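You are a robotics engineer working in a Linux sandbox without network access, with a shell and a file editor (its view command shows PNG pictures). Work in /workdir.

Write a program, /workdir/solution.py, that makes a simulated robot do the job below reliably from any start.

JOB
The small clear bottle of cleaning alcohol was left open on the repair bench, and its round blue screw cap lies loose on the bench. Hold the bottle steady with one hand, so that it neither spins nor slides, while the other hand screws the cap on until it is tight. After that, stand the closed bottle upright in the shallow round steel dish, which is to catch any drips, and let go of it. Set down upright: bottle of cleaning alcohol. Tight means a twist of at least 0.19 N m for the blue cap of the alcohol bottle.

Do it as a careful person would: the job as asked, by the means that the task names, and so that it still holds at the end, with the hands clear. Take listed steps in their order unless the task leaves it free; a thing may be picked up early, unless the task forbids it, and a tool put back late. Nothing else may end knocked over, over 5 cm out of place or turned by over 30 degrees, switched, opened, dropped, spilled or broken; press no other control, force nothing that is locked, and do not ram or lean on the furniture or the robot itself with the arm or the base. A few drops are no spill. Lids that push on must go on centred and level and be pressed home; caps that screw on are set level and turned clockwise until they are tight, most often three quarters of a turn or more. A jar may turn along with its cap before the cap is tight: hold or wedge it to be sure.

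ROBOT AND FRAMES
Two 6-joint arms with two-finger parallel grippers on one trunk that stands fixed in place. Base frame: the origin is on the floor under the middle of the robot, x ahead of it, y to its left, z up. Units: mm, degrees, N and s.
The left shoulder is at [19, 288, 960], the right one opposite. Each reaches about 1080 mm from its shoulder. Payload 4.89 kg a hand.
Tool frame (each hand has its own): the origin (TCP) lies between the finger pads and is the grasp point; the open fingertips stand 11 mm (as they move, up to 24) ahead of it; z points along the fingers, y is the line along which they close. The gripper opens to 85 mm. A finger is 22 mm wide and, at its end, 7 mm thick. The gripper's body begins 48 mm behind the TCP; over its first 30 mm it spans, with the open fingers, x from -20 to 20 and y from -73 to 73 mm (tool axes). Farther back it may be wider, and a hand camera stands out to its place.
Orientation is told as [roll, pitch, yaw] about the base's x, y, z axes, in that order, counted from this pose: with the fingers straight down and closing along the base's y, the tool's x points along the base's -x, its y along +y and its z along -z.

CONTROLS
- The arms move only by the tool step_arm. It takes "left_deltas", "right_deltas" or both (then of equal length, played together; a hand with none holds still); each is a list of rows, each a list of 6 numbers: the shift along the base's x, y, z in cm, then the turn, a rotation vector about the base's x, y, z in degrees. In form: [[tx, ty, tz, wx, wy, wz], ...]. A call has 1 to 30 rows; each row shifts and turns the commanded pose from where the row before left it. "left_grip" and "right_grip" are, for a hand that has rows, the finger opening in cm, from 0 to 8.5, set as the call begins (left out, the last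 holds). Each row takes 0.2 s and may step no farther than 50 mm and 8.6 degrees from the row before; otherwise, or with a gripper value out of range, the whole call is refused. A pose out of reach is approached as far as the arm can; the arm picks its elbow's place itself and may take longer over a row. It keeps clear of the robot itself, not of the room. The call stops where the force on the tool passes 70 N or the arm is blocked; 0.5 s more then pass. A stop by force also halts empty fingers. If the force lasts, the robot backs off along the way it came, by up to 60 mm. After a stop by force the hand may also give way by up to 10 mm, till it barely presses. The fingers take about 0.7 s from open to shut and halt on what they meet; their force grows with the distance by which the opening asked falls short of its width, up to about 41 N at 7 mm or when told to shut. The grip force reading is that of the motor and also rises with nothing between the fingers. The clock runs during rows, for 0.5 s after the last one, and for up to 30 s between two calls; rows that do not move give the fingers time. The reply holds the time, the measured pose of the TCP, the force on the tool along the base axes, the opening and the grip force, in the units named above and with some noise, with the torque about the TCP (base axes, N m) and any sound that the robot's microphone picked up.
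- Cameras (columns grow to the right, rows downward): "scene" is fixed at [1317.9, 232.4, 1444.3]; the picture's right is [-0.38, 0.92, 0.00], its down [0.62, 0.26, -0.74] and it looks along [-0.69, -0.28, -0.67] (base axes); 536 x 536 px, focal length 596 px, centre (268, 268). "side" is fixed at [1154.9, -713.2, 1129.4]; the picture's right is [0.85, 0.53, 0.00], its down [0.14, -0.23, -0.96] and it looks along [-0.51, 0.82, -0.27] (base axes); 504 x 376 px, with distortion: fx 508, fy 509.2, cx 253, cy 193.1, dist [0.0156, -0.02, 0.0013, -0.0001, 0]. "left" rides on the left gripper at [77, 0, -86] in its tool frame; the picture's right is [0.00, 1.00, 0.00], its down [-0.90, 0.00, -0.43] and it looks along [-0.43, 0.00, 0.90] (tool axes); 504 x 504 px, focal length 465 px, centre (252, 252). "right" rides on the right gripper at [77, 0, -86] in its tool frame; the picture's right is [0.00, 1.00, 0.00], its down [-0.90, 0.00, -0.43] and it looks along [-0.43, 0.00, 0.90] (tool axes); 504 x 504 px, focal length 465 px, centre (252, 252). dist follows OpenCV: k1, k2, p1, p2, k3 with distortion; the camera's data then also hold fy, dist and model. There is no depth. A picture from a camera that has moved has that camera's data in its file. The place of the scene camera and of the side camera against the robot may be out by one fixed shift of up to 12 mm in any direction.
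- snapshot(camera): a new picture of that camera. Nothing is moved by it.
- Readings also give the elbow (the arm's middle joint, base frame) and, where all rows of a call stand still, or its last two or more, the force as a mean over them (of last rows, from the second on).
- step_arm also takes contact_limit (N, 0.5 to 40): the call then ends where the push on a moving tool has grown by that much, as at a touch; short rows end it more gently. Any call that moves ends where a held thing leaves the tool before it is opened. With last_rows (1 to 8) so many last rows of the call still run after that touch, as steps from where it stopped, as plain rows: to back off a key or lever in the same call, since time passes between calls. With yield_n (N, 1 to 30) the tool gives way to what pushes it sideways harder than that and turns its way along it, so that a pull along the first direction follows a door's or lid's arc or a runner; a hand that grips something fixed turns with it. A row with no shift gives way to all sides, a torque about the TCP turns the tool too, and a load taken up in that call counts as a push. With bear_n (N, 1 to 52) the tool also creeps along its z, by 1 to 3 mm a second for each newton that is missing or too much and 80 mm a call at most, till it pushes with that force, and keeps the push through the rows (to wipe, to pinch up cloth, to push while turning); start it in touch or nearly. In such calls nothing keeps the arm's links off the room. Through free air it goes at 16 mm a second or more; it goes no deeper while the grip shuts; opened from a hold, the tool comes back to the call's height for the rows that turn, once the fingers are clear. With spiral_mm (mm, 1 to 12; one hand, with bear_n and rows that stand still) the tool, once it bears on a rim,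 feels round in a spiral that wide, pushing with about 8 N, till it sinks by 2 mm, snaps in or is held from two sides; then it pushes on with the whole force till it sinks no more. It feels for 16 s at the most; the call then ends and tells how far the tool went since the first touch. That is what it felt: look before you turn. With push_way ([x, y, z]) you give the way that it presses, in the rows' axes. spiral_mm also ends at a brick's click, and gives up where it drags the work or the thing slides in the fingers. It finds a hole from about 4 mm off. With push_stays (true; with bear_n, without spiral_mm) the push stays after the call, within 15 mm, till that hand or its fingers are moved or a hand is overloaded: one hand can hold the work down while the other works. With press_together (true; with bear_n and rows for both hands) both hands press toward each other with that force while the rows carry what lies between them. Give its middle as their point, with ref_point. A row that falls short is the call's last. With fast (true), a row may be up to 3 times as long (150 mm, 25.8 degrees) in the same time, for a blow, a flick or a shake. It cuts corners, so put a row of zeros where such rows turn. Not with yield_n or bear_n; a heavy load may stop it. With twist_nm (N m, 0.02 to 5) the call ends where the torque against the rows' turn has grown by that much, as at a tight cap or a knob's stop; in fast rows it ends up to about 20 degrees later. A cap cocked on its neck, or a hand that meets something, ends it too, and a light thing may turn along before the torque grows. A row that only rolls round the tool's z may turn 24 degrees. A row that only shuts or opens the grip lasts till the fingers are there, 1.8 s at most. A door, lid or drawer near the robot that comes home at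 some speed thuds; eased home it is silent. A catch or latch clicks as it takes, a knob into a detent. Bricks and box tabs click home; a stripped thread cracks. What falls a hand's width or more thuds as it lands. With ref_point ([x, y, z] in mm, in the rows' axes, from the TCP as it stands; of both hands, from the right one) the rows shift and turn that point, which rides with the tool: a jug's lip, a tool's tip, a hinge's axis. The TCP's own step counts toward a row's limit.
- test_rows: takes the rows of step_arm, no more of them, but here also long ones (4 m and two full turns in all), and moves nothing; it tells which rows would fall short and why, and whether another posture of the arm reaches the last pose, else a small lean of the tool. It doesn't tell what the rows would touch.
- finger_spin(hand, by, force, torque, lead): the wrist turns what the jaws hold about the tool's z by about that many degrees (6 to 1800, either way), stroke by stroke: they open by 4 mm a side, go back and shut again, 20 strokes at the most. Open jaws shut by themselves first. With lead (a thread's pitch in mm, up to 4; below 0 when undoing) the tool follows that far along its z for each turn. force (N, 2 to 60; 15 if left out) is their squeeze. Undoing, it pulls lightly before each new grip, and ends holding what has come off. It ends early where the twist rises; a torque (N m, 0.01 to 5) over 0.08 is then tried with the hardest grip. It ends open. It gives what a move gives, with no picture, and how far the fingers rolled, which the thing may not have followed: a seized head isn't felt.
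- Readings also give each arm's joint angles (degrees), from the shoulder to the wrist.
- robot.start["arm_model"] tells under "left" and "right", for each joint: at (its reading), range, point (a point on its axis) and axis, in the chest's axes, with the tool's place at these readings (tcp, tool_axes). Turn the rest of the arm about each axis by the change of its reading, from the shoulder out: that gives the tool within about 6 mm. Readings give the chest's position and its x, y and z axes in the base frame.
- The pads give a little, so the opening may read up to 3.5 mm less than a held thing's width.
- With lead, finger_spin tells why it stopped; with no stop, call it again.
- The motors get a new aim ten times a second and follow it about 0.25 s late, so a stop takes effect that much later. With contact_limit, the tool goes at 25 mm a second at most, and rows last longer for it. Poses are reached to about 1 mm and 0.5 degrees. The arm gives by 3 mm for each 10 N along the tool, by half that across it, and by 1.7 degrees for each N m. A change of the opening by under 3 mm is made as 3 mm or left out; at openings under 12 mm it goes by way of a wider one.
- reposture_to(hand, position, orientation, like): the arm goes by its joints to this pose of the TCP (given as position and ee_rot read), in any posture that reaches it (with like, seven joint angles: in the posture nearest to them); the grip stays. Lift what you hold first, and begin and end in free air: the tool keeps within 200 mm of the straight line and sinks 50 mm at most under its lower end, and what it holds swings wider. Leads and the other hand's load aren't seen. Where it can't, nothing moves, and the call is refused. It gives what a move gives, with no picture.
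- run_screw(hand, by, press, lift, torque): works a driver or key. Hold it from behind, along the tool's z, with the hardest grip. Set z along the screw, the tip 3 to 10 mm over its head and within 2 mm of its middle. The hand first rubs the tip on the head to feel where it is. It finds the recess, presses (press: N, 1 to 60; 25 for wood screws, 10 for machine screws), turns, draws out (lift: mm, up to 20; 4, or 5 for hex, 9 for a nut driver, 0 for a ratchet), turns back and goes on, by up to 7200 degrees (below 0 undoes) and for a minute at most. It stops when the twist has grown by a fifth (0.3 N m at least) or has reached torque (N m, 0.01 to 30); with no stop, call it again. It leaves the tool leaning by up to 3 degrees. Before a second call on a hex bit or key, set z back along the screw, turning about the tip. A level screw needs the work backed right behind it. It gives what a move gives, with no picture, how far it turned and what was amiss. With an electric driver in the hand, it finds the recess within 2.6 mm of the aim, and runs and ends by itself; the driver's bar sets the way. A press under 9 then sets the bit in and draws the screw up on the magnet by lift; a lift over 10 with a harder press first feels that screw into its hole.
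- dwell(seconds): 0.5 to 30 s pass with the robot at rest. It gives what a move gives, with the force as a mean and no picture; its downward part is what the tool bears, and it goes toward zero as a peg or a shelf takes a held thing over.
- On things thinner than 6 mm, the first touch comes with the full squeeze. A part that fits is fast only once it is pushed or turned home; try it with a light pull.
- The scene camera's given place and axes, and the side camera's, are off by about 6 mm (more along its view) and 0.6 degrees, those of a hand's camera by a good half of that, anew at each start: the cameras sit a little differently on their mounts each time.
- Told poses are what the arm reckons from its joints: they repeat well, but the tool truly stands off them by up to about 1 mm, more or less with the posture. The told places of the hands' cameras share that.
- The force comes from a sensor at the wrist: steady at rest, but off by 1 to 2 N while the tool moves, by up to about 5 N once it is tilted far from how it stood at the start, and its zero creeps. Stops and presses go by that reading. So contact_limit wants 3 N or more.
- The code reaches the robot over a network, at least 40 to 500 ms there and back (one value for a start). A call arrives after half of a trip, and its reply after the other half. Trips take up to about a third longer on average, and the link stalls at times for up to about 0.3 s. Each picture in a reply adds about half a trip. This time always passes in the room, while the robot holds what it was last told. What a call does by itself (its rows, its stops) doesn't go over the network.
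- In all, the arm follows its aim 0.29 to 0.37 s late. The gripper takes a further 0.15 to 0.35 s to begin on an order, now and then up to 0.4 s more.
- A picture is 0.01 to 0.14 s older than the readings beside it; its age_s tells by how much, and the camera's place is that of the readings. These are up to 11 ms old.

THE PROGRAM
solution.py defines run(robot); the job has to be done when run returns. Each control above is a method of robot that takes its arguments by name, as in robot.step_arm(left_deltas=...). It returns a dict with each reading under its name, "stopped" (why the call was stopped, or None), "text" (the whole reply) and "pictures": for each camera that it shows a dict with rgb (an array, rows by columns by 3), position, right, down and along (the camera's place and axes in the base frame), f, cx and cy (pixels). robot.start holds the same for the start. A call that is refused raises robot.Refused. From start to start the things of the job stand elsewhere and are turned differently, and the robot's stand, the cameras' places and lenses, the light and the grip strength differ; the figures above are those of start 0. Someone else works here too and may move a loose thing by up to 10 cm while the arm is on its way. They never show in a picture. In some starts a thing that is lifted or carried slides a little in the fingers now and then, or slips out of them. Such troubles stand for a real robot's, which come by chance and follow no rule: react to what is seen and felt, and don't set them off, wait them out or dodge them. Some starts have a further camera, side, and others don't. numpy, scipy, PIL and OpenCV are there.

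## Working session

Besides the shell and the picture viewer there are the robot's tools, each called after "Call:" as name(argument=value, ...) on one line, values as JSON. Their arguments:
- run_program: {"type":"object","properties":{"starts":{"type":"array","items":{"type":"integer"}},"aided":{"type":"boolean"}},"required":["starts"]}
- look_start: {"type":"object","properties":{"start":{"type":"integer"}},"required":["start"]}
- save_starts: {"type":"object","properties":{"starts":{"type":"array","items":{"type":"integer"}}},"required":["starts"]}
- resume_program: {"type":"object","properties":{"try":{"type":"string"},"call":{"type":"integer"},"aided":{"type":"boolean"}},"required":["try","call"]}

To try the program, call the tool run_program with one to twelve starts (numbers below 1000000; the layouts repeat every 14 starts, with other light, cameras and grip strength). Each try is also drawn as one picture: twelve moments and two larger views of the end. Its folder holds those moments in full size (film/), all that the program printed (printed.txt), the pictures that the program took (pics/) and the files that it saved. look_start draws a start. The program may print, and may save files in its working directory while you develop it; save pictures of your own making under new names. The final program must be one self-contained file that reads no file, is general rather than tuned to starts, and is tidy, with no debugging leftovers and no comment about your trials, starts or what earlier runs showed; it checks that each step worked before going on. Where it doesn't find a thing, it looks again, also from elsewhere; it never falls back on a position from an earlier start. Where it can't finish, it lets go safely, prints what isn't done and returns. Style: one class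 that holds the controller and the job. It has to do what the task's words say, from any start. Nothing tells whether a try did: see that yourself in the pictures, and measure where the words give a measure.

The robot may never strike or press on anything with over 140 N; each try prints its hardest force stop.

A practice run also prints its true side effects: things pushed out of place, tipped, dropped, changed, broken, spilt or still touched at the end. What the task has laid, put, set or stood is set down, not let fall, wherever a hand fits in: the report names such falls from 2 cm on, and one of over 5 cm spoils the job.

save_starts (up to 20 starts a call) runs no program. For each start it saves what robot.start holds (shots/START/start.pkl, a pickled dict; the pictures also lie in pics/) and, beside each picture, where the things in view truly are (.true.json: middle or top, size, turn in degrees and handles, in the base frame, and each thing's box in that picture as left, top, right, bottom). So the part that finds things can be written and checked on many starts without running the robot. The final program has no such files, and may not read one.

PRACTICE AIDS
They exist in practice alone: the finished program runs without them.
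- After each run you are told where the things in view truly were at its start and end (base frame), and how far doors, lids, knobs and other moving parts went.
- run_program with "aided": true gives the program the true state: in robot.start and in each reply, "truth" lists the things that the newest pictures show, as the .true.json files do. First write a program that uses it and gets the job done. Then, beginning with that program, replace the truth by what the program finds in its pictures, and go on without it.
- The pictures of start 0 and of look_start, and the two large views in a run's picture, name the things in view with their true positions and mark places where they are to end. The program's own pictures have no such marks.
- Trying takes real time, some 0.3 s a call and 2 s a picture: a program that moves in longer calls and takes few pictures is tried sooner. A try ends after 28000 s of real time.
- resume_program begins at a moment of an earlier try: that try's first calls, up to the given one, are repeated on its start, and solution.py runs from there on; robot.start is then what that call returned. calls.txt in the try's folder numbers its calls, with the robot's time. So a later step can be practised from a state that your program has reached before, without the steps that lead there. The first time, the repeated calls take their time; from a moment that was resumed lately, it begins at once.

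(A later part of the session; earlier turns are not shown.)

```bash
cd /workdir; grep -A5 TEST runs/010_start20/log.txt | cut -c1-400 | head -100; cat src/inj1.py
```

```text
 TEST 90 70 30.0 [1.7, 2.6, 8.4]
   truth bot[962, 86, 810]/0 ste[926, 10, 772]/0 blu[962, 86, 856]/0
 . sight(left, cap) = ([961.9  85.8 848.9], [0. 0. 1.])  #69  0.87
   truth bot[962, 86, 810]/0 ste[926, 10, 772]/0 blu[962, 86, 856]/0
 . sight(right, bottle) = ([956.9  79.7 760.4], [0.4 0.6 0.7])  #70  0.31 0.46 0.40 0.46 0.46
   71 t=122.1 l [958.2, 85.6, 878.8] [1.3, 79.1, 156.6] w 30.0 30.2 F [0.2, -0.4, -5.0] Tz 0.05 
--
 TEST 90 58 46.7 [-1.0, -0.1, -2.5]
   truth bot[952, 63, 833]/1 ste[925, 9, 772]/1 blu[953, 64, 879]/1
 . sight(left, cap) = ([952.8  63.7 872.2], [0. 0. 1.])  #95  0.85
   truth bot[952, 63, 833]/1 ste[925, 9, 772]/1 blu[953, 64, 879]/1
 . sight(right, bottle) = ([953.   64.9 783.6], [0. 0. 1.])  #96  0.63 0.37 0.63 0.34 0.51
   97 t=169.6 l [947.8, 65.5, 878.2] [0.9, 79.3, 155.8] w 46.7 29.6 F [-0.4, 0.1, -4.6] Tz 0.01 
--
 TEST 90 46 47.2 [-1.0, -0.3, -3.1]
   truth bot[946, 52, 833]/1 ste[925, 9, 772]/0 blu[947, 53, 879]/1
 . sight(left, cap) = ([946.5  52.2 872.6], [0. 0. 1.])  #121  0.88
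   truth bot[946, 52, 833]/1 ste[925, 9, 772]/0 blu[947, 53, 879]/1
 . sight(right, bottle) = ([947.4  54.1 783.3], [0. 0. 1.])  #122  0.62 0.56 0.38 0.37 0.46
   123 t=217.7 l [942.1, 53.8, 879.2] [-0.7, 79.0, 154.3] w 47.2 29.2 F [-0.3, -0.5, -4.8] Tz 0.07 
--
 TEST 90 32 48.1 [-0.7, -0.7, -2.9]
   truth bot[941, 40, 831]/5 ste[927, 12, 780]/12 blu[940, 36, 876]/5
 . sight(left, cap) = ([940.1  36.5 869.8], [-0.  -0.1  1. ])  #147  0.59 0.91 0.50 0.60 0.60
   truth bot[941, 40, 831]/5 ste[927, 12, 780]/12 blu[940, 36, 876]/5
 . sight(right, bottle) = ([943.6  46.4 780.6], [-0.  -0.1  1. ])  #148  0.44 0.64 0.40 0.36 0.39
   149 t=268.3 l [935.7, 41.2, 879.0] [1.4, 78.9, 156.1] w 47.2 27.7 F [-0.6, -0.5, -5.0] Tz 0.11 
--
 TEST 0 32 0.0 [-0.5, 0.2, -3.6]
   truth bot[933, 11, 792]/84 ste[923, 13, 772]/0 blu[975, -5, 797]/84
 . sight(left, cap) = None  #173  0.33 0.49 0.43 0.43 0.49
   truth bot[933, 11, 792]/84 ste[923, 13, 772]/0 blu[975, -5, 797]/84
 . sight(right, bottle) = ([894.9  38.4 776.7], [ 0.8 -0.5  0.2])  #174  0.28 0.69 0.70 0.41 0.69


# ---- dev: drop tests over the rim (own fingers opened a little) ----
def run(robot):
    j = BottleCapper(robot)
    j.survey(); j.hold_bottle(); j.close_bottle()
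    j.watch(j.dish, 55); j.dish = j.search(DISH, j.dish)[0]
    _log('READY', j._n)
    home = j.bottle.copy()
    for side, apart in [(90, 70), (90, 58), (90, 46), (90, 32), (0, 32), (0, 46), (0, 70), (0, 58)]:
        j.dish = j.search(DISH, j.dish)[0]
        h = heading_of(j.dish - j.arm_base['left'])
        spot = j.dish + apart * direction(h + 180 - side)
        j.move('left', j.position('left') + (j.bench + CARRY_HEIGHT - j.bottle[2]) * UP, stride=10)
        j.move('left', grip_point(np.r_[spot[:2], j.bench + CARRY_HEIGHT], h), side_axes(h), stride=15)
        if j.holds('left', 47):
            j.grip('left', 51); j.grip('left', 0); j.call('dwell', seconds=0.5)
        _log('TEST', side, apart, j.state['left_gripper_width'], j.state['left_wrist_force'])
        a = j.sight('left', CAP); b = j.sight('right', CLOSED_BOTTLE, least=0.3)
        # bring it back upright on the bench for the next test
        t = [v for k, v in j._truth.items() if k.startswith('bottle')][0]
        if not j.holds('left') or not a: break
        rim, axis = a; foot = rim - 89.5 * axis
        j.move('left', j.position('left') + 30 * UP, stride=8)
        back = j.dish - 120 * direction(h)
        r = Rotation.from_rotvec(unit(np.cross(axis, UP)) * np.radians(lean(axis)) * (0.5 if axis @ direction(h) > 0.2 else 1))
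        j.move('left', np.r_[back[:2], j.bench + 40] + r.apply(j.position('left') - 30 * UP - foot), r.as_matrix() @ j.axes('left'), stride=10)
        j.look('right')
        j.touch_down('left', 50); j.grip('left', 85)
        j.move('left', j.position('left') - 80 * direction(h) + 40 * UP)
        j.bottle = back; j.find_bottle(); j.rise('left', 154); j.hold_bottle()
```

```bash
cd /workdir/src; cat head.py vision.py
```

```text
"""Screws the blue cap onto the alcohol bottle and stands the closed bottle in the steel dish.

The left hand holds the bottle from the side; the right hand sets and turns the cap from above.
Things are found by fitting their outlines to the edges in the pictures. Units: mm, degrees, N, N m.
"""
import itertools

import cv2
import numpy as np
from scipy.spatial.transform import Rotation

UP = np.array([0.0, 0.0, 1.0])
LEVEL = np.array([1.0, 1.0, 0.0])
FINGERS_DOWN = np.diag([-1.0, 1.0, -1.0])
ATTITUDES = np.array([(np.sqrt(1 - z * z) * np.cos(2.39996 * i), np.sqrt(1 - z * z) * np.sin(2.39996 * i), z)
                      for i, z in enumerate(np.linspace(1, -0.3, 500))])  # axes spread evenly, from upright to past level

# Round things: (radius, height) profile from the foot up, inner rings that show from above, least edge match.
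BODY = [(21.5, 0.0), (24.0, 2.8), (24.0, 69.3), (12.0, 88.5)]
CAP_ON = [(12.0, 89.4), (14.0, 89.5), (14.0, 102.2)]
OPEN_BOTTLE = {"name": "bottle", "profile": BODY + [(12.0, 100.0)], "rings": [], "match": 0.53}
OPEN_TOP = {"profile": [(22.2, 72.4), (12.0, 88.5), (12.0, 100.0)], "rings": [(10.9, 100.0)], "footless": True,
            "match": 0.55}
CLOSED_BOTTLE = {"name": "bottle", "profile": BODY + CAP_ON, "rings": [], "cap_at": 89.5, "match": 0.5}
CLOSED_TOP = {"profile": [(24.0, 62.0)] + BODY[2:] + CAP_ON, "rings": [], "footless": True, "cap_at": 89.5,
              "match": 0.5}
CAP = {"name": "cap", "profile": [(14.0, 0.0), (14.0, 12.7)], "rings": [], "cap_at": 0.0, "match": 0.54}
DISH = {"name": "dish", "profile": [(39.5, 0.0), (52.2, 21.5)], "rings": [(38.5, 0.5)], "footless": True,
        "match": 0.47}

# Straight edges of an open finger's pad, as (x, y, z) ends in the tool frame.
PAD_EDGES = [((-7.0, 42.5, 11.0), (7.0, 42.5, 11.0)), ((-11.0, 42.5, 7.0), (-11.0, 42.5, -12.0)),
             ((11.0, 43.9, 7.0), (11.0, 43.9, -12.0)), ((11.0, 48.9, 7.0), (11.0, 48.9, -10.0)),
             ((10.0, 43.5, 8.9), (10.0, 48.4, 8.9))]

# Balls (x, y, z, radius) that cover a half-open hand, the bottle and the dish.
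HAND_BALLS = np.array([(0, side * y, z, r) for side in (-1, 1) for y, z, r in
                       ((26, 14, 11), (27, -6, 12), (41, -28, 17), (48, -50, 18), (50, -72, 20))]
                      + [(0, 0, -72, 25), (0, 0, -105, 44), (0, 0, -145, 44), (0, 0, -195, 48), (0, 0, -245, 62),
                         (-36, 0, -102, 26), (55, 0, -112, 20), (85, 0, -101, 22)], float)
BOTTLE_BALLS = np.array([(0, 0, 12, 26), (0, 0, 38, 26), (0, 0, 64, 26), (0, 0, 92, 15)], float)
DISH_BALLS = np.array([(40 * np.cos(a), 40 * np.sin(a), 13, 15) for a in np.radians(range(0, 360, 30))])

NECK_TOP = 100.0        # heights over the bottle's foot: its mouth,
CAP_SEATED = 92.2       # the rim of a cap that is set on,
CAP_TIGHT = 89.5        # the rim of a tight cap,
BOTTLE_GRIP = 54.0      # and the left hand's grip
CAP_GRIP = 24.5         # the right TCP over the rim of the cap that it holds
CAP_OPENING = 45.0
CAP_WIDTH = 29.0        # openings that the grippers read on the cap
BOTTLE_WIDTH = 47.0     # and on the bottle
DISH_FLOOR = 4.0
CARRY_HEIGHT = 35.0     # the carried bottle's foot over the bench
CLEAR_HEIGHT = 215.0    # the right TCP over the bench, where its fingers clear the left hand
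LOOKOUT_Z = 1040.0
WRIST_REACH = 800.0     # of the left wrist from its arm's base, with the hand level
DOWN_REACH = 884.0      # of the right TCP from its arm's base, with the fingers down
TWIST_AIM = 0.30        # well over the 0.19 that counts as tight
TWIST_ENOUGH = 0.23     # where the fingers slip on the cap before that


def unit(v):
    return v / np.maximum(np.linalg.norm(v, axis=-1, keepdims=True), 1e-9)


def project(pic, points):
    """Pixels (..., 2) of base-frame points."""
    d = (points - pic["position"]) @ np.array([pic["right"], pic["down"], pic["along"]]).T
    xy = d[..., :2] / np.maximum(d[..., 2:], 1.0)
    if "dist" in pic:
        r2 = np.minimum((xy ** 2).sum(-1, keepdims=True), 1.0)
        xy = xy * (1 + pic["dist"][0] * r2 + pic["dist"][1] * r2 ** 2)
    return xy * [pic["f"], pic.get("fy", pic["f"])] + [pic["cx"] - 0.5, pic["cy"] - 0.5]


def rays(pic, pixels):
    """Unit directions through the pixels."""
    xy = (np.asarray(pixels, float) + 0.5 - [pic["cx"], pic["cy"]]) / pic["f"]
    return unit(xy[..., :1] * pic["right"] + xy[..., 1:] * pic["down"] + pic["along"])


def sample(image, pixels):
    """Image values at pixels (N, K, 2); zero outside the picture."""
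    return cv2.remap(image, pixels.astype(np.float32), None, cv2.INTER_LINEAR)


def edge_field(pic, blur):
    """Edge directions as doubled angles, scaled to about 1 on a clear edge of any contrast."""
    key = ("edges", blur)
    if key not in pic:
        rgb = pic["rgb"].astype(np.float32)
        r, g, b = cv2.split(rgb * (110.0 / max(float(np.percentile(rgb.mean(2), 60)), 40.0)))
        planes = cv2.GaussianBlur(np.dstack([(r + g + b) / 3, r - b, g - (r + b) / 2]), (0, 0), blur)
        gx, gy = (cv2.Scharr(planes, -1, *d) * float(np.hypot(blur, 1.0) / 32) for d in ((1, 0), (0, 1)))
        field = np.dstack([(gx * gx - gy * gy).sum(2), (2 * gx * gy).sum(2)])
        energy = np.linalg.norm(field, axis=2)
        near = cv2.dilate(energy, np.ones((2 * int(1.5 * blur + 1) + 1,) * 2, np.uint8))
        pic[key] = field / (np.sqrt(energy * near) + 9.0)[..., None]
    return pic[key]


def edge_match(pic, points, tangents, seen, blur):
    """Per row, how much of the curve lies along edges of the picture: about 0 for none, 1 for all."""
    pixels = project(pic, points)
    du, dv = np.moveaxis(project(pic, points + 0.1 * tangents) - pixels, -1, 0)
    length = np.hypot(du, dv) + 1e-9
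    field = sample(edge_field(pic, blur), pixels)
    fit = (field[..., 0] * (dv * dv - du * du) - field[..., 1] * 2 * du * dv) / length
    return (fit * seen).sum(1) / ((length * seen).sum(1) + 1e-9)


def outline(shape, eye, feet, axes, spacing):
    """Points, tangents and visibility of the edges that a round thing shows, for many poses at once."""
    axes = np.broadcast_to(axes, feet.shape)
    to_eye = eye - feet
    height = (to_eye * axes).sum(1, keepdims=True)
    across = to_eye - height * axes
    away = np.maximum(np.linalg.norm(across, axis=1, keepdims=True), 1e-6)
    profile = shape["profile"]
    parts = []
    facing = [np.where(height < profile[0][1], -2.0, 2.0)]
    for (r0, z0), (r1, z1) in zip(profile, profile[1:]):
        cos = (r0 + (r1 - r0) / (z1 - z0) * (height - z0)) / away
        facing.append(cos)
        count = int(np.hypot(r1 - r0, z1 - z0) / spacing)
        t = (np.arange(count) + 0.5) / max(count, 1)
        for side in (-1, 1):
            angle = side * np.arccos(np.clip(cos, -1, 1))
            parts.append((r0 + t * (r1 - r0), z0 + t * (z1 - z0), angle, r1 - r0, z1 - z0, 0.0, np.abs(cos) < 1))
    top_r, top_z = profile[-1]
    for i, (r, z) in list(enumerate(profile + shape["rings"]))[shape.get("footless", False):]:
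        angle = np.linspace(0, 2 * np.pi, 4 * int(np.pi * r / spacing / 2 + 1), endpoint=False)
        cos = np.cos(angle)
        if i < len(profile) - 1:
            seen = (cos > facing[i]) != (cos > facing[i + 1])
        else:
            t = (top_z - z) / np.maximum(height - z, 1.0)
            seen = np.hypot(r * cos * (1 - t) + t * away, r * np.sin(angle) * (1 - t)) < top_r + 0.01
        parts.append((r, z, angle, 0.0, 0.0, 1.0, seen))
    columns = [np.concatenate(column, axis=1) for column in zip(*(np.broadcast_arrays(*p) for p in parts))]
    r, z, angle, dr, dz, dt, seen = (column[:, columns[-1].any(0), None] for column in columns)
    e1, e3 = unit(across)[:, None], axes[:, None]
    e2 = np.cross(e3, e1)
    radial, around = np.cos(angle) * e1 + np.sin(angle) * e2, np.cos(angle) * e2 - np.sin(angle) * e1
    return feet[:, None] + r * radial + z * e3, unit(dr * radial + dz * e3 + dt * around), seen[..., 0]


def grid(*counts):
    """All whole-numbered steps from -count to count along each axis."""
    return np.array(list(itertools.product(*(range(-int(n), int(n) + 1) for n in counts))), float)


def climb(score, pose, steps, blur):
    """Pattern search from coarse to sharp edges; steps holds the pose changes that move the outline by a pixel."""
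    moves = grid(*[1] * len(steps)) @ steps
    while True:
        for size in (0.7 * blur, 0.35 * blur) if blur > 1 else (0.5, 0.25, 0.12):
            for _ in range(10):
                best = int(score(pose + moves * size, blur).argmax())
                if best == len(moves) // 2:
                    break
                pose = pose + moves[best] * size
        if blur <= 1:
            return pose
        blur /= 2


def camera_shift(pic, tcp, axes):
    """How far a hand's camera truly sits from its told place (tool axes), from the pads of the open fingers."""
    points, tangents = [], []
    for (a, b), side in itertools.product(np.array(PAD_EDGES), (-1, 1)):
        line = np.linspace(a, b, int(np.linalg.norm(b - a) / 0.7)) * [1, side, 1]
        points.append(line)
        tangents.append(np.broadcast_to(unit(line[-1] - line[0]), line.shape))
    points, tangents = tcp + np.concatenate(points) @ axes.T, np.concatenate(tangents) @ axes.T

    def score(shifts, blur):
        return edge_match(pic, points - shifts[:, None], tangents, 1.0, blur)

    steps = np.array([pic["right"], pic["down"], 2.2 * pic["along"]]) * 0.24
    shifts = grid(10, 10, 8) @ steps * 4
    shift = climb(score, shifts[score(shifts, 4).argmax()], steps, 2)
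    return axes.T @ shift, float(score(shift[None], 1)[0])


def extent(shape):
    """Height of a shape's middle, and its largest distance from that middle."""
    r, z = np.array(shape["profile"]).T
    middle = (z[0] + z[-1]) / 2
    return middle, float(np.hypot(r, z - middle).max())


def distinct_best(poses, scores, apart, count):
    """Indices of the best poses, none closer to a better one than apart."""
    chosen = []
    for i in np.argsort(-scores)[:400]:
        if all(np.linalg.norm(poses[i] - poses[other]) > apart for other in chosen):
            chosen.append(i)
        if len(chosen) == count:
            break
    return chosen


def locate(pic, shape, foot, across, depth, axis=UP, lean_ways=()):
    """Fits a round thing whose foot is within across (sideways) and depth (along the view) of foot.

    Its axis may lean towards each of lean_ways. Returns match, foot and axis.
    """
    middle, size = extent(shape)
    view = foot + middle * axis - pic["position"]
    distance = np.linalg.norm(view)
    pixel = distance / pic["f"]
    sideways = unit(np.cross(view, pic["down"]))
    steps = np.zeros((3 + len(lean_ways), 6))
    steps[:3, :3] = np.array([sideways, np.cross(unit(view), sideways), view / size]) * pixel
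    steps[3:, 3:] = np.reshape(lean_ways, (-1, 3)) * 1.5 * pixel / size

    def place(poses):
        axes = unit(poses[:, 3:])
        return poses[:, :3] - middle * axes, axes

    def score(poses, blur):
        spacing = max(size / 14, 1.2 * blur * pixel)
        return edge_match(pic, *outline(shape, pic["position"], *place(poses), spacing), blur)

    reach = np.array([across, across, depth * size / distance]) / pixel
    blur = 2
    while np.prod(2 * reach / (1.3 * blur) + 1) > 6000:
        blur *= 2
    cells = grid(*np.round(reach / (1.3 * blur)))
    first, stride = np.r_[foot + middle * axis, axis], steps[:3] * 1.3 * blur
    seeds = cells[distinct_best(cells, score(first + cells @ stride, blur), 1.9, 4)]
    fits = np.array([climb(score, first + seed @ stride, steps, blur) for seed in seeds])
    scores = score(fits, 1)
    feet, axes = place(fits)
    best = scores.argmax()
    return float(scores[best]), feet[best], axes[best]


def colour_mask(pic, colour):
    """Where the picture is "blue" like the cap, or "grey" like steel or clear plastic."""
    if colour not in pic:
        r, g, b = cv2.split(cv2.GaussianBlur(pic["rgb"].astype(np.float32), (0, 0), 1.0) + 4.0)
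        blue = (b > 1.3 * g) & (b > 1.55 * r)
        pic.update(blue=blue.astype(np.float32), grey=((r < 1.5 * b) & ~blue & (g > 35)).astype(np.float32))
    return pic[colour]


def share_inside(pic, colour, shape, foot, axis, scales=(0.2, 0.5, 0.8)):
    """Share of a colour on scaled copies of a thing's outline."""
    points, _, seen = outline(shape, pic["position"], foot[None], axis, 4.0)
    centre = foot + extent(shape)[0] * axis
    copies = centre + (points[seen] - centre) * np.array(scales)[:, None, None]
    return float(sample(colour_mask(pic, colour), project(pic, copies)).mean())


def right_colours(pic, shape, foot, axis):
    """Whether a fitted thing is blue where its cap is, or else mostly grey."""
    if "cap_at" in shape:
        return share_inside(pic, "blue", CAP, foot + shape["cap_at"] * axis, axis) > 0.7
    return share_inside(pic, "grey", shape, foot, axis) > 0.5


def in_work_area(points):
    return (points[..., 0] > 300) & (np.linalg.norm(points[..., :2], axis=-1) < 1200)


def find_standing(pic, shape, bench, near):
    """Fits of a grey thing that stands on the bench, near a known place or anywhere in the picture."""
    middle, size = extent(shape)
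    ways = rays(pic, np.argwhere(cv2.blur(colour_mask(pic, "grey"), (9, 9))[::3, ::3] > 0.4)[:, ::-1] * 3)
    ways = ways[ways[:, 2] < -0.15]
    feet = pic["position"] + ways * (bench + middle - pic["position"][2]) / ways[:, 2:] - middle * UP
    feet = feet[in_work_area(feet)]
    guesses = [] if near is None else [near]
    if len(feet):
        scores = np.concatenate([edge_match(pic, *outline(shape, pic["position"], part, UP, size / 6), 2)
                                 for part in np.array_split(feet, 1 + len(feet) // 4000)])
        guesses += list(feet[distinct_best(feet, scores, 30.0, 3)])
    fits = []
    for guess in guesses:
        distance = np.linalg.norm(guess - pic["position"])
        match, foot, _ = locate(pic, shape, guess, 0.012 * distance, 0.02 * distance)
        view = foot + middle * UP - pic["position"]
        if abs(foot[2] - bench) < max(20.0, -0.08 * view[2]):
            # The dish's size tells its distance less well than the height of the bench does.
            fits.append((match, foot + view * (bench - foot[2]) / view[2] * (shape is DISH), UP))
    return fits


def fit_any_attitude(pic, shape, way, distance):
    """Fits the cap or the closed bottle, however it lies, where the cap is seen along way at about this distance."""
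    height = shape["cap_at"] + extent(CAP)[0]
    size = extent(shape)[1]

    def refine(middle, axis):
        across = unit(np.cross(axis, [0.6, 0.8, 0.001]))
        return locate(pic, shape, middle - height * axis, 2.5, 0.06 * distance, axis, (across, np.cross(axis, across)))

    middles = np.repeat(pic["position"] + np.outer(distance * np.linspace(0.7, 1.15, 7), way), len(ATTITUDES), axis=0)
    axes = np.tile(ATTITUDES, (7, 1))
    scores = edge_match(pic, *outline(shape, pic["position"], middles - height * axes, axes, size / 12),
                        2 if size * pic["f"] / distance < 40 else 4)
    fits = [refine(middles[i], axes[i]) for i in distinct_best(axes, scores, 0.35, 3)]
    _, foot, axis = max(fits, key=lambda fit: fit[0])
    fits.append(refine(foot + height * axis, axis - 2 * (axis @ way) * way))  # its mirror image looks much the same
    match, foot, axis = max(fits, key=lambda fit: fit[0])
    return (match, foot + 2 * height * axis, -axis) if shape is CAP and axis[2] < 0 else (match, foot, axis)


def find_by_cap(pic, shape, near):
    """Fits of the cap or the closed bottle: upright near a known place, and at each blue spot of the cap's shape."""
    fits = [] if near is None else [locate(pic, shape, near, 8.0, 12.0)]
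    blue = cv2.morphologyEx(colour_mask(pic, "blue"), cv2.MORPH_OPEN, np.ones((3, 3))).astype(np.uint8)
    _, _, boxes, centres = cv2.connectedComponentsWithStats(blue)
    for (_, _, wide, high, area), centre in zip(boxes[1:], centres[1:]):
        if area < 60 or area < 0.45 * wide * high or max(wide, high) > 2.6 * min(wide, high):
            continue
        way = rays(pic, centre)
        distance = pic["f"] * np.sqrt(650.0 / area / (way @ pic["along"]) ** 3)
        middle = pic["position"] + distance * way
        if not in_work_area(pic["position"] + 0.85 * distance * way):
            continue
        fit = locate(pic, shape, middle - (shape["cap_at"] + extent(CAP)[0]) * UP, 3.0, 0.2 * distance)
        if fit[0] < shape["match"] + 0.2:
            turned = fit_any_attitude(pic, shape, way, distance)
            fit = turned if turned[0] > fit[0] + 0.05 else fit
        if share_inside(pic, "blue", CAP, fit[1] + shape["cap_at"] * fit[2], fit[2], (1.6, 1.9)) < 0.4:
            fits.append(fit)
    return fits
```

```bash
cd /workdir/src; sed -n 1,330p ctrl.py
```

```text
def direction(heading):
    return np.array([np.cos(np.radians(heading)), np.sin(np.radians(heading)), 0.0])


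def heading_of(way):
    return float(np.degrees(np.arctan2(way[1], way[0])))


def level_distance(a, b):
    return float(np.linalg.norm((a - b) * LEVEL))


def lean(axis):
    return float(np.degrees(np.arccos(min(axis[2], 1.0))))


def side_axes(heading, dip=11.0):
    """Tool axes for fingers that point along heading and a little down, with the camera on top."""
    return Rotation.from_euler("xyz", [0, dip - 90, heading], degrees=True).as_matrix() @ np.diag([1.0, -1.0, -1.0])


def down_axes(yaw, pitch=0.0):
    return Rotation.from_euler("xyz", [0, pitch, yaw], degrees=True).as_matrix() @ FINGERS_DOWN


def grip_point(foot, heading):
    """Where the left TCP holds a bottle that stands at foot."""
    return foot + BOTTLE_GRIP * UP - 4.0 * direction(heading)


def placed(balls, origin, axes=np.eye(3)):
    return np.c_[origin + balls[:, :3] @ axes.T, balls[:, 3]]


def gap(balls, others):
    apart = np.linalg.norm(balls[:, None, :3] - others[:, :3], axis=2)
    return float((apart - balls[:, 3:] - others[:, 3]).min())


class BottleCapper:
    """The controller and the job. A step that cannot be done raises RuntimeError."""

    def __init__(self, robot):
        self.robot = robot
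        self.state = dict(robot.start)
        self.fixed_cameras = [name for name in ("scene", "side") if name in robot.start["pictures"]]
        self.arm_base = {hand: (robot.start["chest position"] + np.array(model["point"][0])) * LEVEL
                         for hand, model in robot.start["arm_model"].items()}
        self.camera_fit = {hand: (np.zeros(3), 0.0) for hand in self.arm_base}
        self.bench = self.bottle = self.cap = self.dish = None
        self.bad_footing = []
        self.closed = False

    # Moving

    def call(self, control, **arguments):
        reply = getattr(self.robot, control)(**arguments)
        self.state.update(reply)
        return reply

    def position(self, hand):
        return np.array(self.state[hand + "_position"], float)

    def axes(self, hand):
        return Rotation.from_euler("xyz", self.state[hand + "_ee_rot"], degrees=True).as_matrix() @ FINGERS_DOWN

    def heading(self):
        """Where the left fingers point."""
        return heading_of(self.axes("left")[:, 2])

    def yaw(self):
        """The right hand's turn about the vertical, counted through the wrist's whole range."""
        joints = self.state["right_joint angles"]
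        return joints[0] - joints[6]

    def holds(self, hand, width=None):
        """Whether the fingers squeeze something, or something of this width."""
        opening = self.state[hand + "_gripper_width"]
        return self.state[hand + "_gripper_force"] > 8 and (opening > 10 if width is None else abs(opening - width) < 3)

    def step(self, hand, rows, **options):
        """Plays the rows and a resting one; returns why they were stopped, or None."""
        rows = [[float(value) for value in row] for row in rows] + [[0.0] * 6]
        for first in range(0, len(rows), 30):
            stop = self.call("step_arm", **{hand + "_deltas": rows[first:first + 30]}, **options)["stopped"]
            if stop:
                return stop
        return None

    def move(self, hand, position, axes=None, stride=35.0, **options):
        """Goes straight to a pose; tells whether it got there without a stop."""
        shift = position - self.position(hand)
        turn = np.zeros(3) if axes is None else Rotation.from_matrix(axes @ self.axes(hand).T).as_rotvec(degrees=True)
        count = int(np.ceil(max(np.linalg.norm(shift) / stride, np.linalg.norm(turn) / 8, 1)))
        stop = self.step(hand, [np.r_[shift / 10, turn] / count] * count, **options)
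        return not stop and np.linalg.norm(position - self.position(hand)) < 4

    def rise(self, hand, height):
        """Goes straight up to at least this height over the bench."""
        for _ in range(2):
            missing = self.bench + height - self.position(hand)[2]
            if missing > 3:
                self.move(hand, self.position(hand) + missing * UP)

    def touch_down(self, hand, distance):
        """Lowers the hand gently by up to distance; tells whether it met something."""
        count = int(np.ceil(max(distance, 3.0) / 3))
        return bool(self.step(hand, [[0, 0, -0.3, 0, 0, 0]] * count, contact_limit=4))

    def roll(self, yaw):
        """Turns the right hand about the vertical; tells whether it got there without a stop."""
        turn = yaw - self.yaw()
        count = int(np.ceil(abs(turn) / 20))
        stop = self.step("right", [[0, 0, 0, 0, 0, turn / count]] * count) if abs(turn) > 1 else None
        return not stop and abs(yaw - self.yaw()) < 5

    def grip(self, hand, opening):
        if opening == 0 or abs(self.state[hand + "_gripper_width"] - opening) > 2:
            self.step(hand, [[0] * 6], **{hand + "_grip": opening / 10})

    def within_reach(self, point):
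        """The point, drawn in towards the right arm's base as far as needed."""
        out = (point - self.arm_base["right"]) * LEVEL
        return point - unit(out) * max(np.linalg.norm(out) - DOWN_REACH, 0.0)

    def hover(self, place, yaw):
        """Takes the right hand over a place, passing above the left hand."""
        self.rise("right", CLEAR_HEIGHT)
        self.move("right", self.within_reach(np.r_[place[:2], self.bench + CLEAR_HEIGHT]), down_axes(self.yaw()))
        return self.roll(yaw)

    def watch(self, place, heading):
        """Aims the right hand's camera at a place on the bench, from high up and from the side."""
        position = self.within_reach(np.r_[(place - 195 * direction(heading))[:2], LOOKOUT_Z])
        if self.bench is not None:
            self.rise("right", CLEAR_HEIGHT)
        if abs(self.yaw() - heading) > 60:
            self.roll(heading)
        if np.linalg.norm(position - self.position("right")) > 30 or abs(self.yaw() - heading) > 10:
            self.move("right", position, down_axes(heading, -15))

    # Looking

    def look(self, camera):
        """A new picture; a hand's camera is put right by what it shows of its own open fingers."""
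        pic = dict(self.call("snapshot", camera=camera)["pictures"][camera])
        if camera in self.camera_fit:
            if self.camera_fit[camera][1] < 0.7 and self.state[camera + "_gripper_width"] > 84:
                fit = camera_shift(pic, self.position(camera), self.axes(camera))
                if fit[1] > max(self.camera_fit[camera][1], 0.5):
                    self.camera_fit[camera] = fit
            pic["position"] = pic["position"] + self.axes(camera) @ self.camera_fit[camera][0]
        return pic

    def sight(self, camera, shape, near=None, least=None):
        """Foot and axis of a thing in a new picture, near the given place or elsewhere; None if it isn't seen."""
        pic = self.look(camera)
        fits = find_by_cap(pic, shape, near) if "cap_at" in shape else find_standing(pic, shape, self.bench, near)
        for match, foot, axis in sorted(fits, key=lambda fit: -fit[0]):
            if match > (least or shape["match"]) and in_work_area(foot) and right_colours(pic, shape, foot, axis):
                return foot, axis
        return None

    def search(self, shape, last=None):
        """Looks with the hands' cameras, at its last place, where the fixed cameras see it, then all over the bench."""
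        for camera in ("left", "right") if shape is OPEN_BOTTLE else ("right", "left"):
            seen = self.sight(camera, shape, last)
            if seen:
                return seen
        hints = [self.sight(camera, shape, least=0.45) for camera in self.fixed_cameras]
        places = [] if last is None else [last]
        places += [hint[0] for hint in hints if hint]
        places += [np.array([x, y, 0.0]) for x, y in ((680, -120), (900, -120), (950, 120), (700, 120), (550, 0))]
        for heading, place in itertools.product((35, 80), places):
            self.watch(place, heading)
            seen = self.sight("right", shape)
            if seen:
                return seen
        raise RuntimeError(f"the {shape['name']} is nowhere to be seen")

    def fit_close(self, camera, shape, foot, spread=7.0):
        """Foot and axis of a thing that is expected at the fingers, or None if it isn't there."""
        pic = self.look(camera)
        lean_ways = () if shape is OPEN_TOP else (direction(self.heading()), direction(self.heading() + 90))
        match, foot, axis = locate(pic, shape, foot, spread, spread, UP, lean_ways)
        return (foot, axis) if match > shape["match"] and right_colours(pic, shape, foot, axis) else None

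    def survey(self):
        """Turns the left hand level, and finds the things and the height of the bench."""
        orientation = Rotation.from_matrix(side_axes(-28, 20) @ FINGERS_DOWN.T).as_euler("xyz", degrees=True)
        self.call("reposture_to", hand="left", position=[540, 220, LOOKOUT_Z - 20], orientation=orientation.tolist(),
                  like=[15, 30, 0, 100, 30, -80, 0])
        self.cap = self.search(CAP)[0]
        self.bench = self.cap[2]
        self.watch(self.cap, 25)
        self.bottle = self.search(OPEN_BOTTLE)[0]
        self.bench = (self.cap[2] + self.bottle[2]) / 2
        self.dish = self.search(DISH)[0]

    # Planning

    def cap_yaw(self, foot, heading):
        """The right hand's best turn for taking the cap while the bottle is held at foot, and the gap it leaves."""
        others = np.vstack([placed(HAND_BALLS, grip_point(foot, heading), side_axes(heading)),
                            placed(BOTTLE_BALLS, foot), placed(DISH_BALLS, self.dish), *self.bad_footing])
        options = []
        for yaw in range(-120, 181, 10):
            way_down = np.vstack([placed(HAND_BALLS, self.cap + (CAP_GRIP + height) * UP, down_axes(yaw))
                                  for height in range(0, 151, 25)])
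            room = gap(way_down, others)
            options.append((min(room, 25.0) - 0.02 * abs((yaw - heading + 90) % 180 - 90), room, yaw))
        _, room, yaw = max(options)
        return yaw, room

    def plan(self):
        """Where and from which side the left hand best holds the bottle, so that the right hand can work."""
        radial = heading_of(self.bottle - self.arm_base["left"])
        held = self.holds("left")
        headings = [self.heading()] * held + [radial + turn for turn in (0, -12, -24, -36, -48, 12, 24)]
        shifts = [np.zeros(3)] + [far * direction(way) for far in range(20, 161, 20) for way in (180, 140, 95)]
        options = []
        for shift, (rank, heading) in itertools.product(shifts[:1] if self.closed else shifts, enumerate(headings)):
            path = np.linspace(self.bottle, self.bottle + shift, 5)
            grips = [grip_point(foot, heading) for foot in path]
            flaws = [max(level_distance(grip - 237 * direction(heading), self.arm_base["left"]) for grip in grips)
                     - WRIST_REACH,
                     6 - min(gap(placed(HAND_BALLS, grip, side_axes(heading)), placed(DISH_BALLS, self.dish))
                             for grip in [grips[0] - 50 * direction(heading)] + grips)]
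            if not self.closed:
                # The bench is known to reach towards the robot only as far as things were seen to lie on it.
                flaws += [level_distance(path[-1], self.arm_base["right"]) - DOWN_REACH + 2 * (not held),
                          (8 if held else 12) - self.cap_yaw(path[-1], heading)[1],
                          min(self.cap[0], self.bottle[0]) - 15 - path[-1][0]]
                for thing, room in ((self.cap, 50.0), (self.dish, 88.0)):
                    apart = [level_distance(foot, thing) for foot in path]
                    flaws.append(min(room, apart[0] - 2) - min(apart))
            flaw = sum(max(value, 0.0) for value in flaws)
            options.append((20 * flaw + np.linalg.norm(shift) + 3 * rank, len(options), path[-1], heading))
            if flaw == 0:
                break
        return min(options)[2:]

    # The bottle in the left hand

    def hold_bottle(self):
        """Closes in on the bottle from the side, looking again at every stage, and grips it."""
        shape = CLOSED_BOTTLE if self.closed else OPEN_BOTTLE
        for _ in range(6):
            heading = self.plan()[1]
            for back, up in ((170, 100), (125, 10), (70, 0)):
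                stage = grip_point(self.bottle, heading) - back * direction(heading) + up * UP
                self.move("left", stage, side_axes(heading))
                seen = self.sight("left", shape, self.bottle)
                if not seen or level_distance(seen[0], self.bottle) > 20 or lean(seen[1]) > 10:
                    break
                self.bottle = seen[0]
            else:
                if self.grip_bottle(heading):
                    return
            self.rise("left", BOTTLE_GRIP + 100)
            self.find_bottle()
        raise RuntimeError("the bottle could not be gripped")

    def find_bottle(self):
        self.bottle, axis = self.search(CLOSED_BOTTLE if self.closed else OPEN_BOTTLE, self.bottle)
        if lean(axis) > 10:
            raise RuntimeError("the bottle has fallen over")

    def grip_bottle(self, heading):
        """Moves the open fingers round the bottle and shuts them; tells whether they hold it."""
        top = CLOSED_TOP if self.closed else OPEN_TOP
        self.move("left", grip_point(self.bottle, heading), side_axes(heading), stride=15.0)
        seen = self.fit_close("left", top, self.bottle, 12.0)
        if not seen:
            return False
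        if np.linalg.norm(grip_point(seen[0], heading) - self.position("left")) > 1.5:
            self.move("left", grip_point(seen[0], heading), side_axes(heading), stride=8.0)
        self.grip("left", 0)
        seen = self.fit_close("left", top, seen[0])
        if not seen or not self.holds("left", BOTTLE_WIDTH):
            self.grip("left", 85)
            return False
        self.bottle = seen[0]
        if not self.closed:
            self.bench = self.bottle[2]
        return True

    def regrip_bottle(self):
        """Lets the bottle stand free for a moment and grips it afresh."""
        self.grip("left", 85)
        if not self.grip_bottle(self.heading()):
            self.rise("left", BOTTLE_GRIP + 100)
            self.find_bottle()
            self.hold_bottle()

    def shift_bottle(self, place, heading):
        """Moves the open bottle a hair above the bench to a better place, stopping early if it slides in the grip."""
        start, turn = self.position("left"), heading - self.heading()
        shift = (grip_point(place, heading) - start) * LEVEL
        held = self.move("left", start + 4 * UP, stride=4.0)
        count = int(np.ceil(max(np.linalg.norm(shift) / 14, abs(turn) / 12)))
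        for share in np.arange(1, count + 1) / count:
            held = held and self.move("left", start + 4 * UP + share * shift, side_axes(heading - (1 - share) * turn), 7.0)
            expected = self.position("left") - grip_point(np.zeros(3), self.heading())
            seen = self.fit_close("left", OPEN_TOP, expected, 12.0)
            self.bottle = np.r_[(seen[0] if seen else expected)[:2], self.bench]
            if not (held and seen and level_distance(seen[0], expected) < 4):
                break
        if self.holds("left"):
            self.touch_down("left", 9)
        self.regrip_bottle()

    # The cap in the right hand

    def pick_cap(self):
        """Takes the cap off the bench, looking again on the way down; tells whether the hand holds it."""
        self.cap, axis = self.search(CAP, self.cap)
        place, heading = self.plan()
        if level_distance(place, self.bottle) > 1 or abs(heading - self.heading()) > 1:
            self.watch(self.cap, 25)
            self.shift_bottle(place, heading)
            return False
        yaw, room = self.cap_yaw(self.bottle, heading)
        if room < 3:
            raise RuntimeError("there is no room for the hand round the cap")
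        self.grip("right", CAP_OPENING)
        self.hover(self.cap, yaw)
        for height in (120, 50):
```

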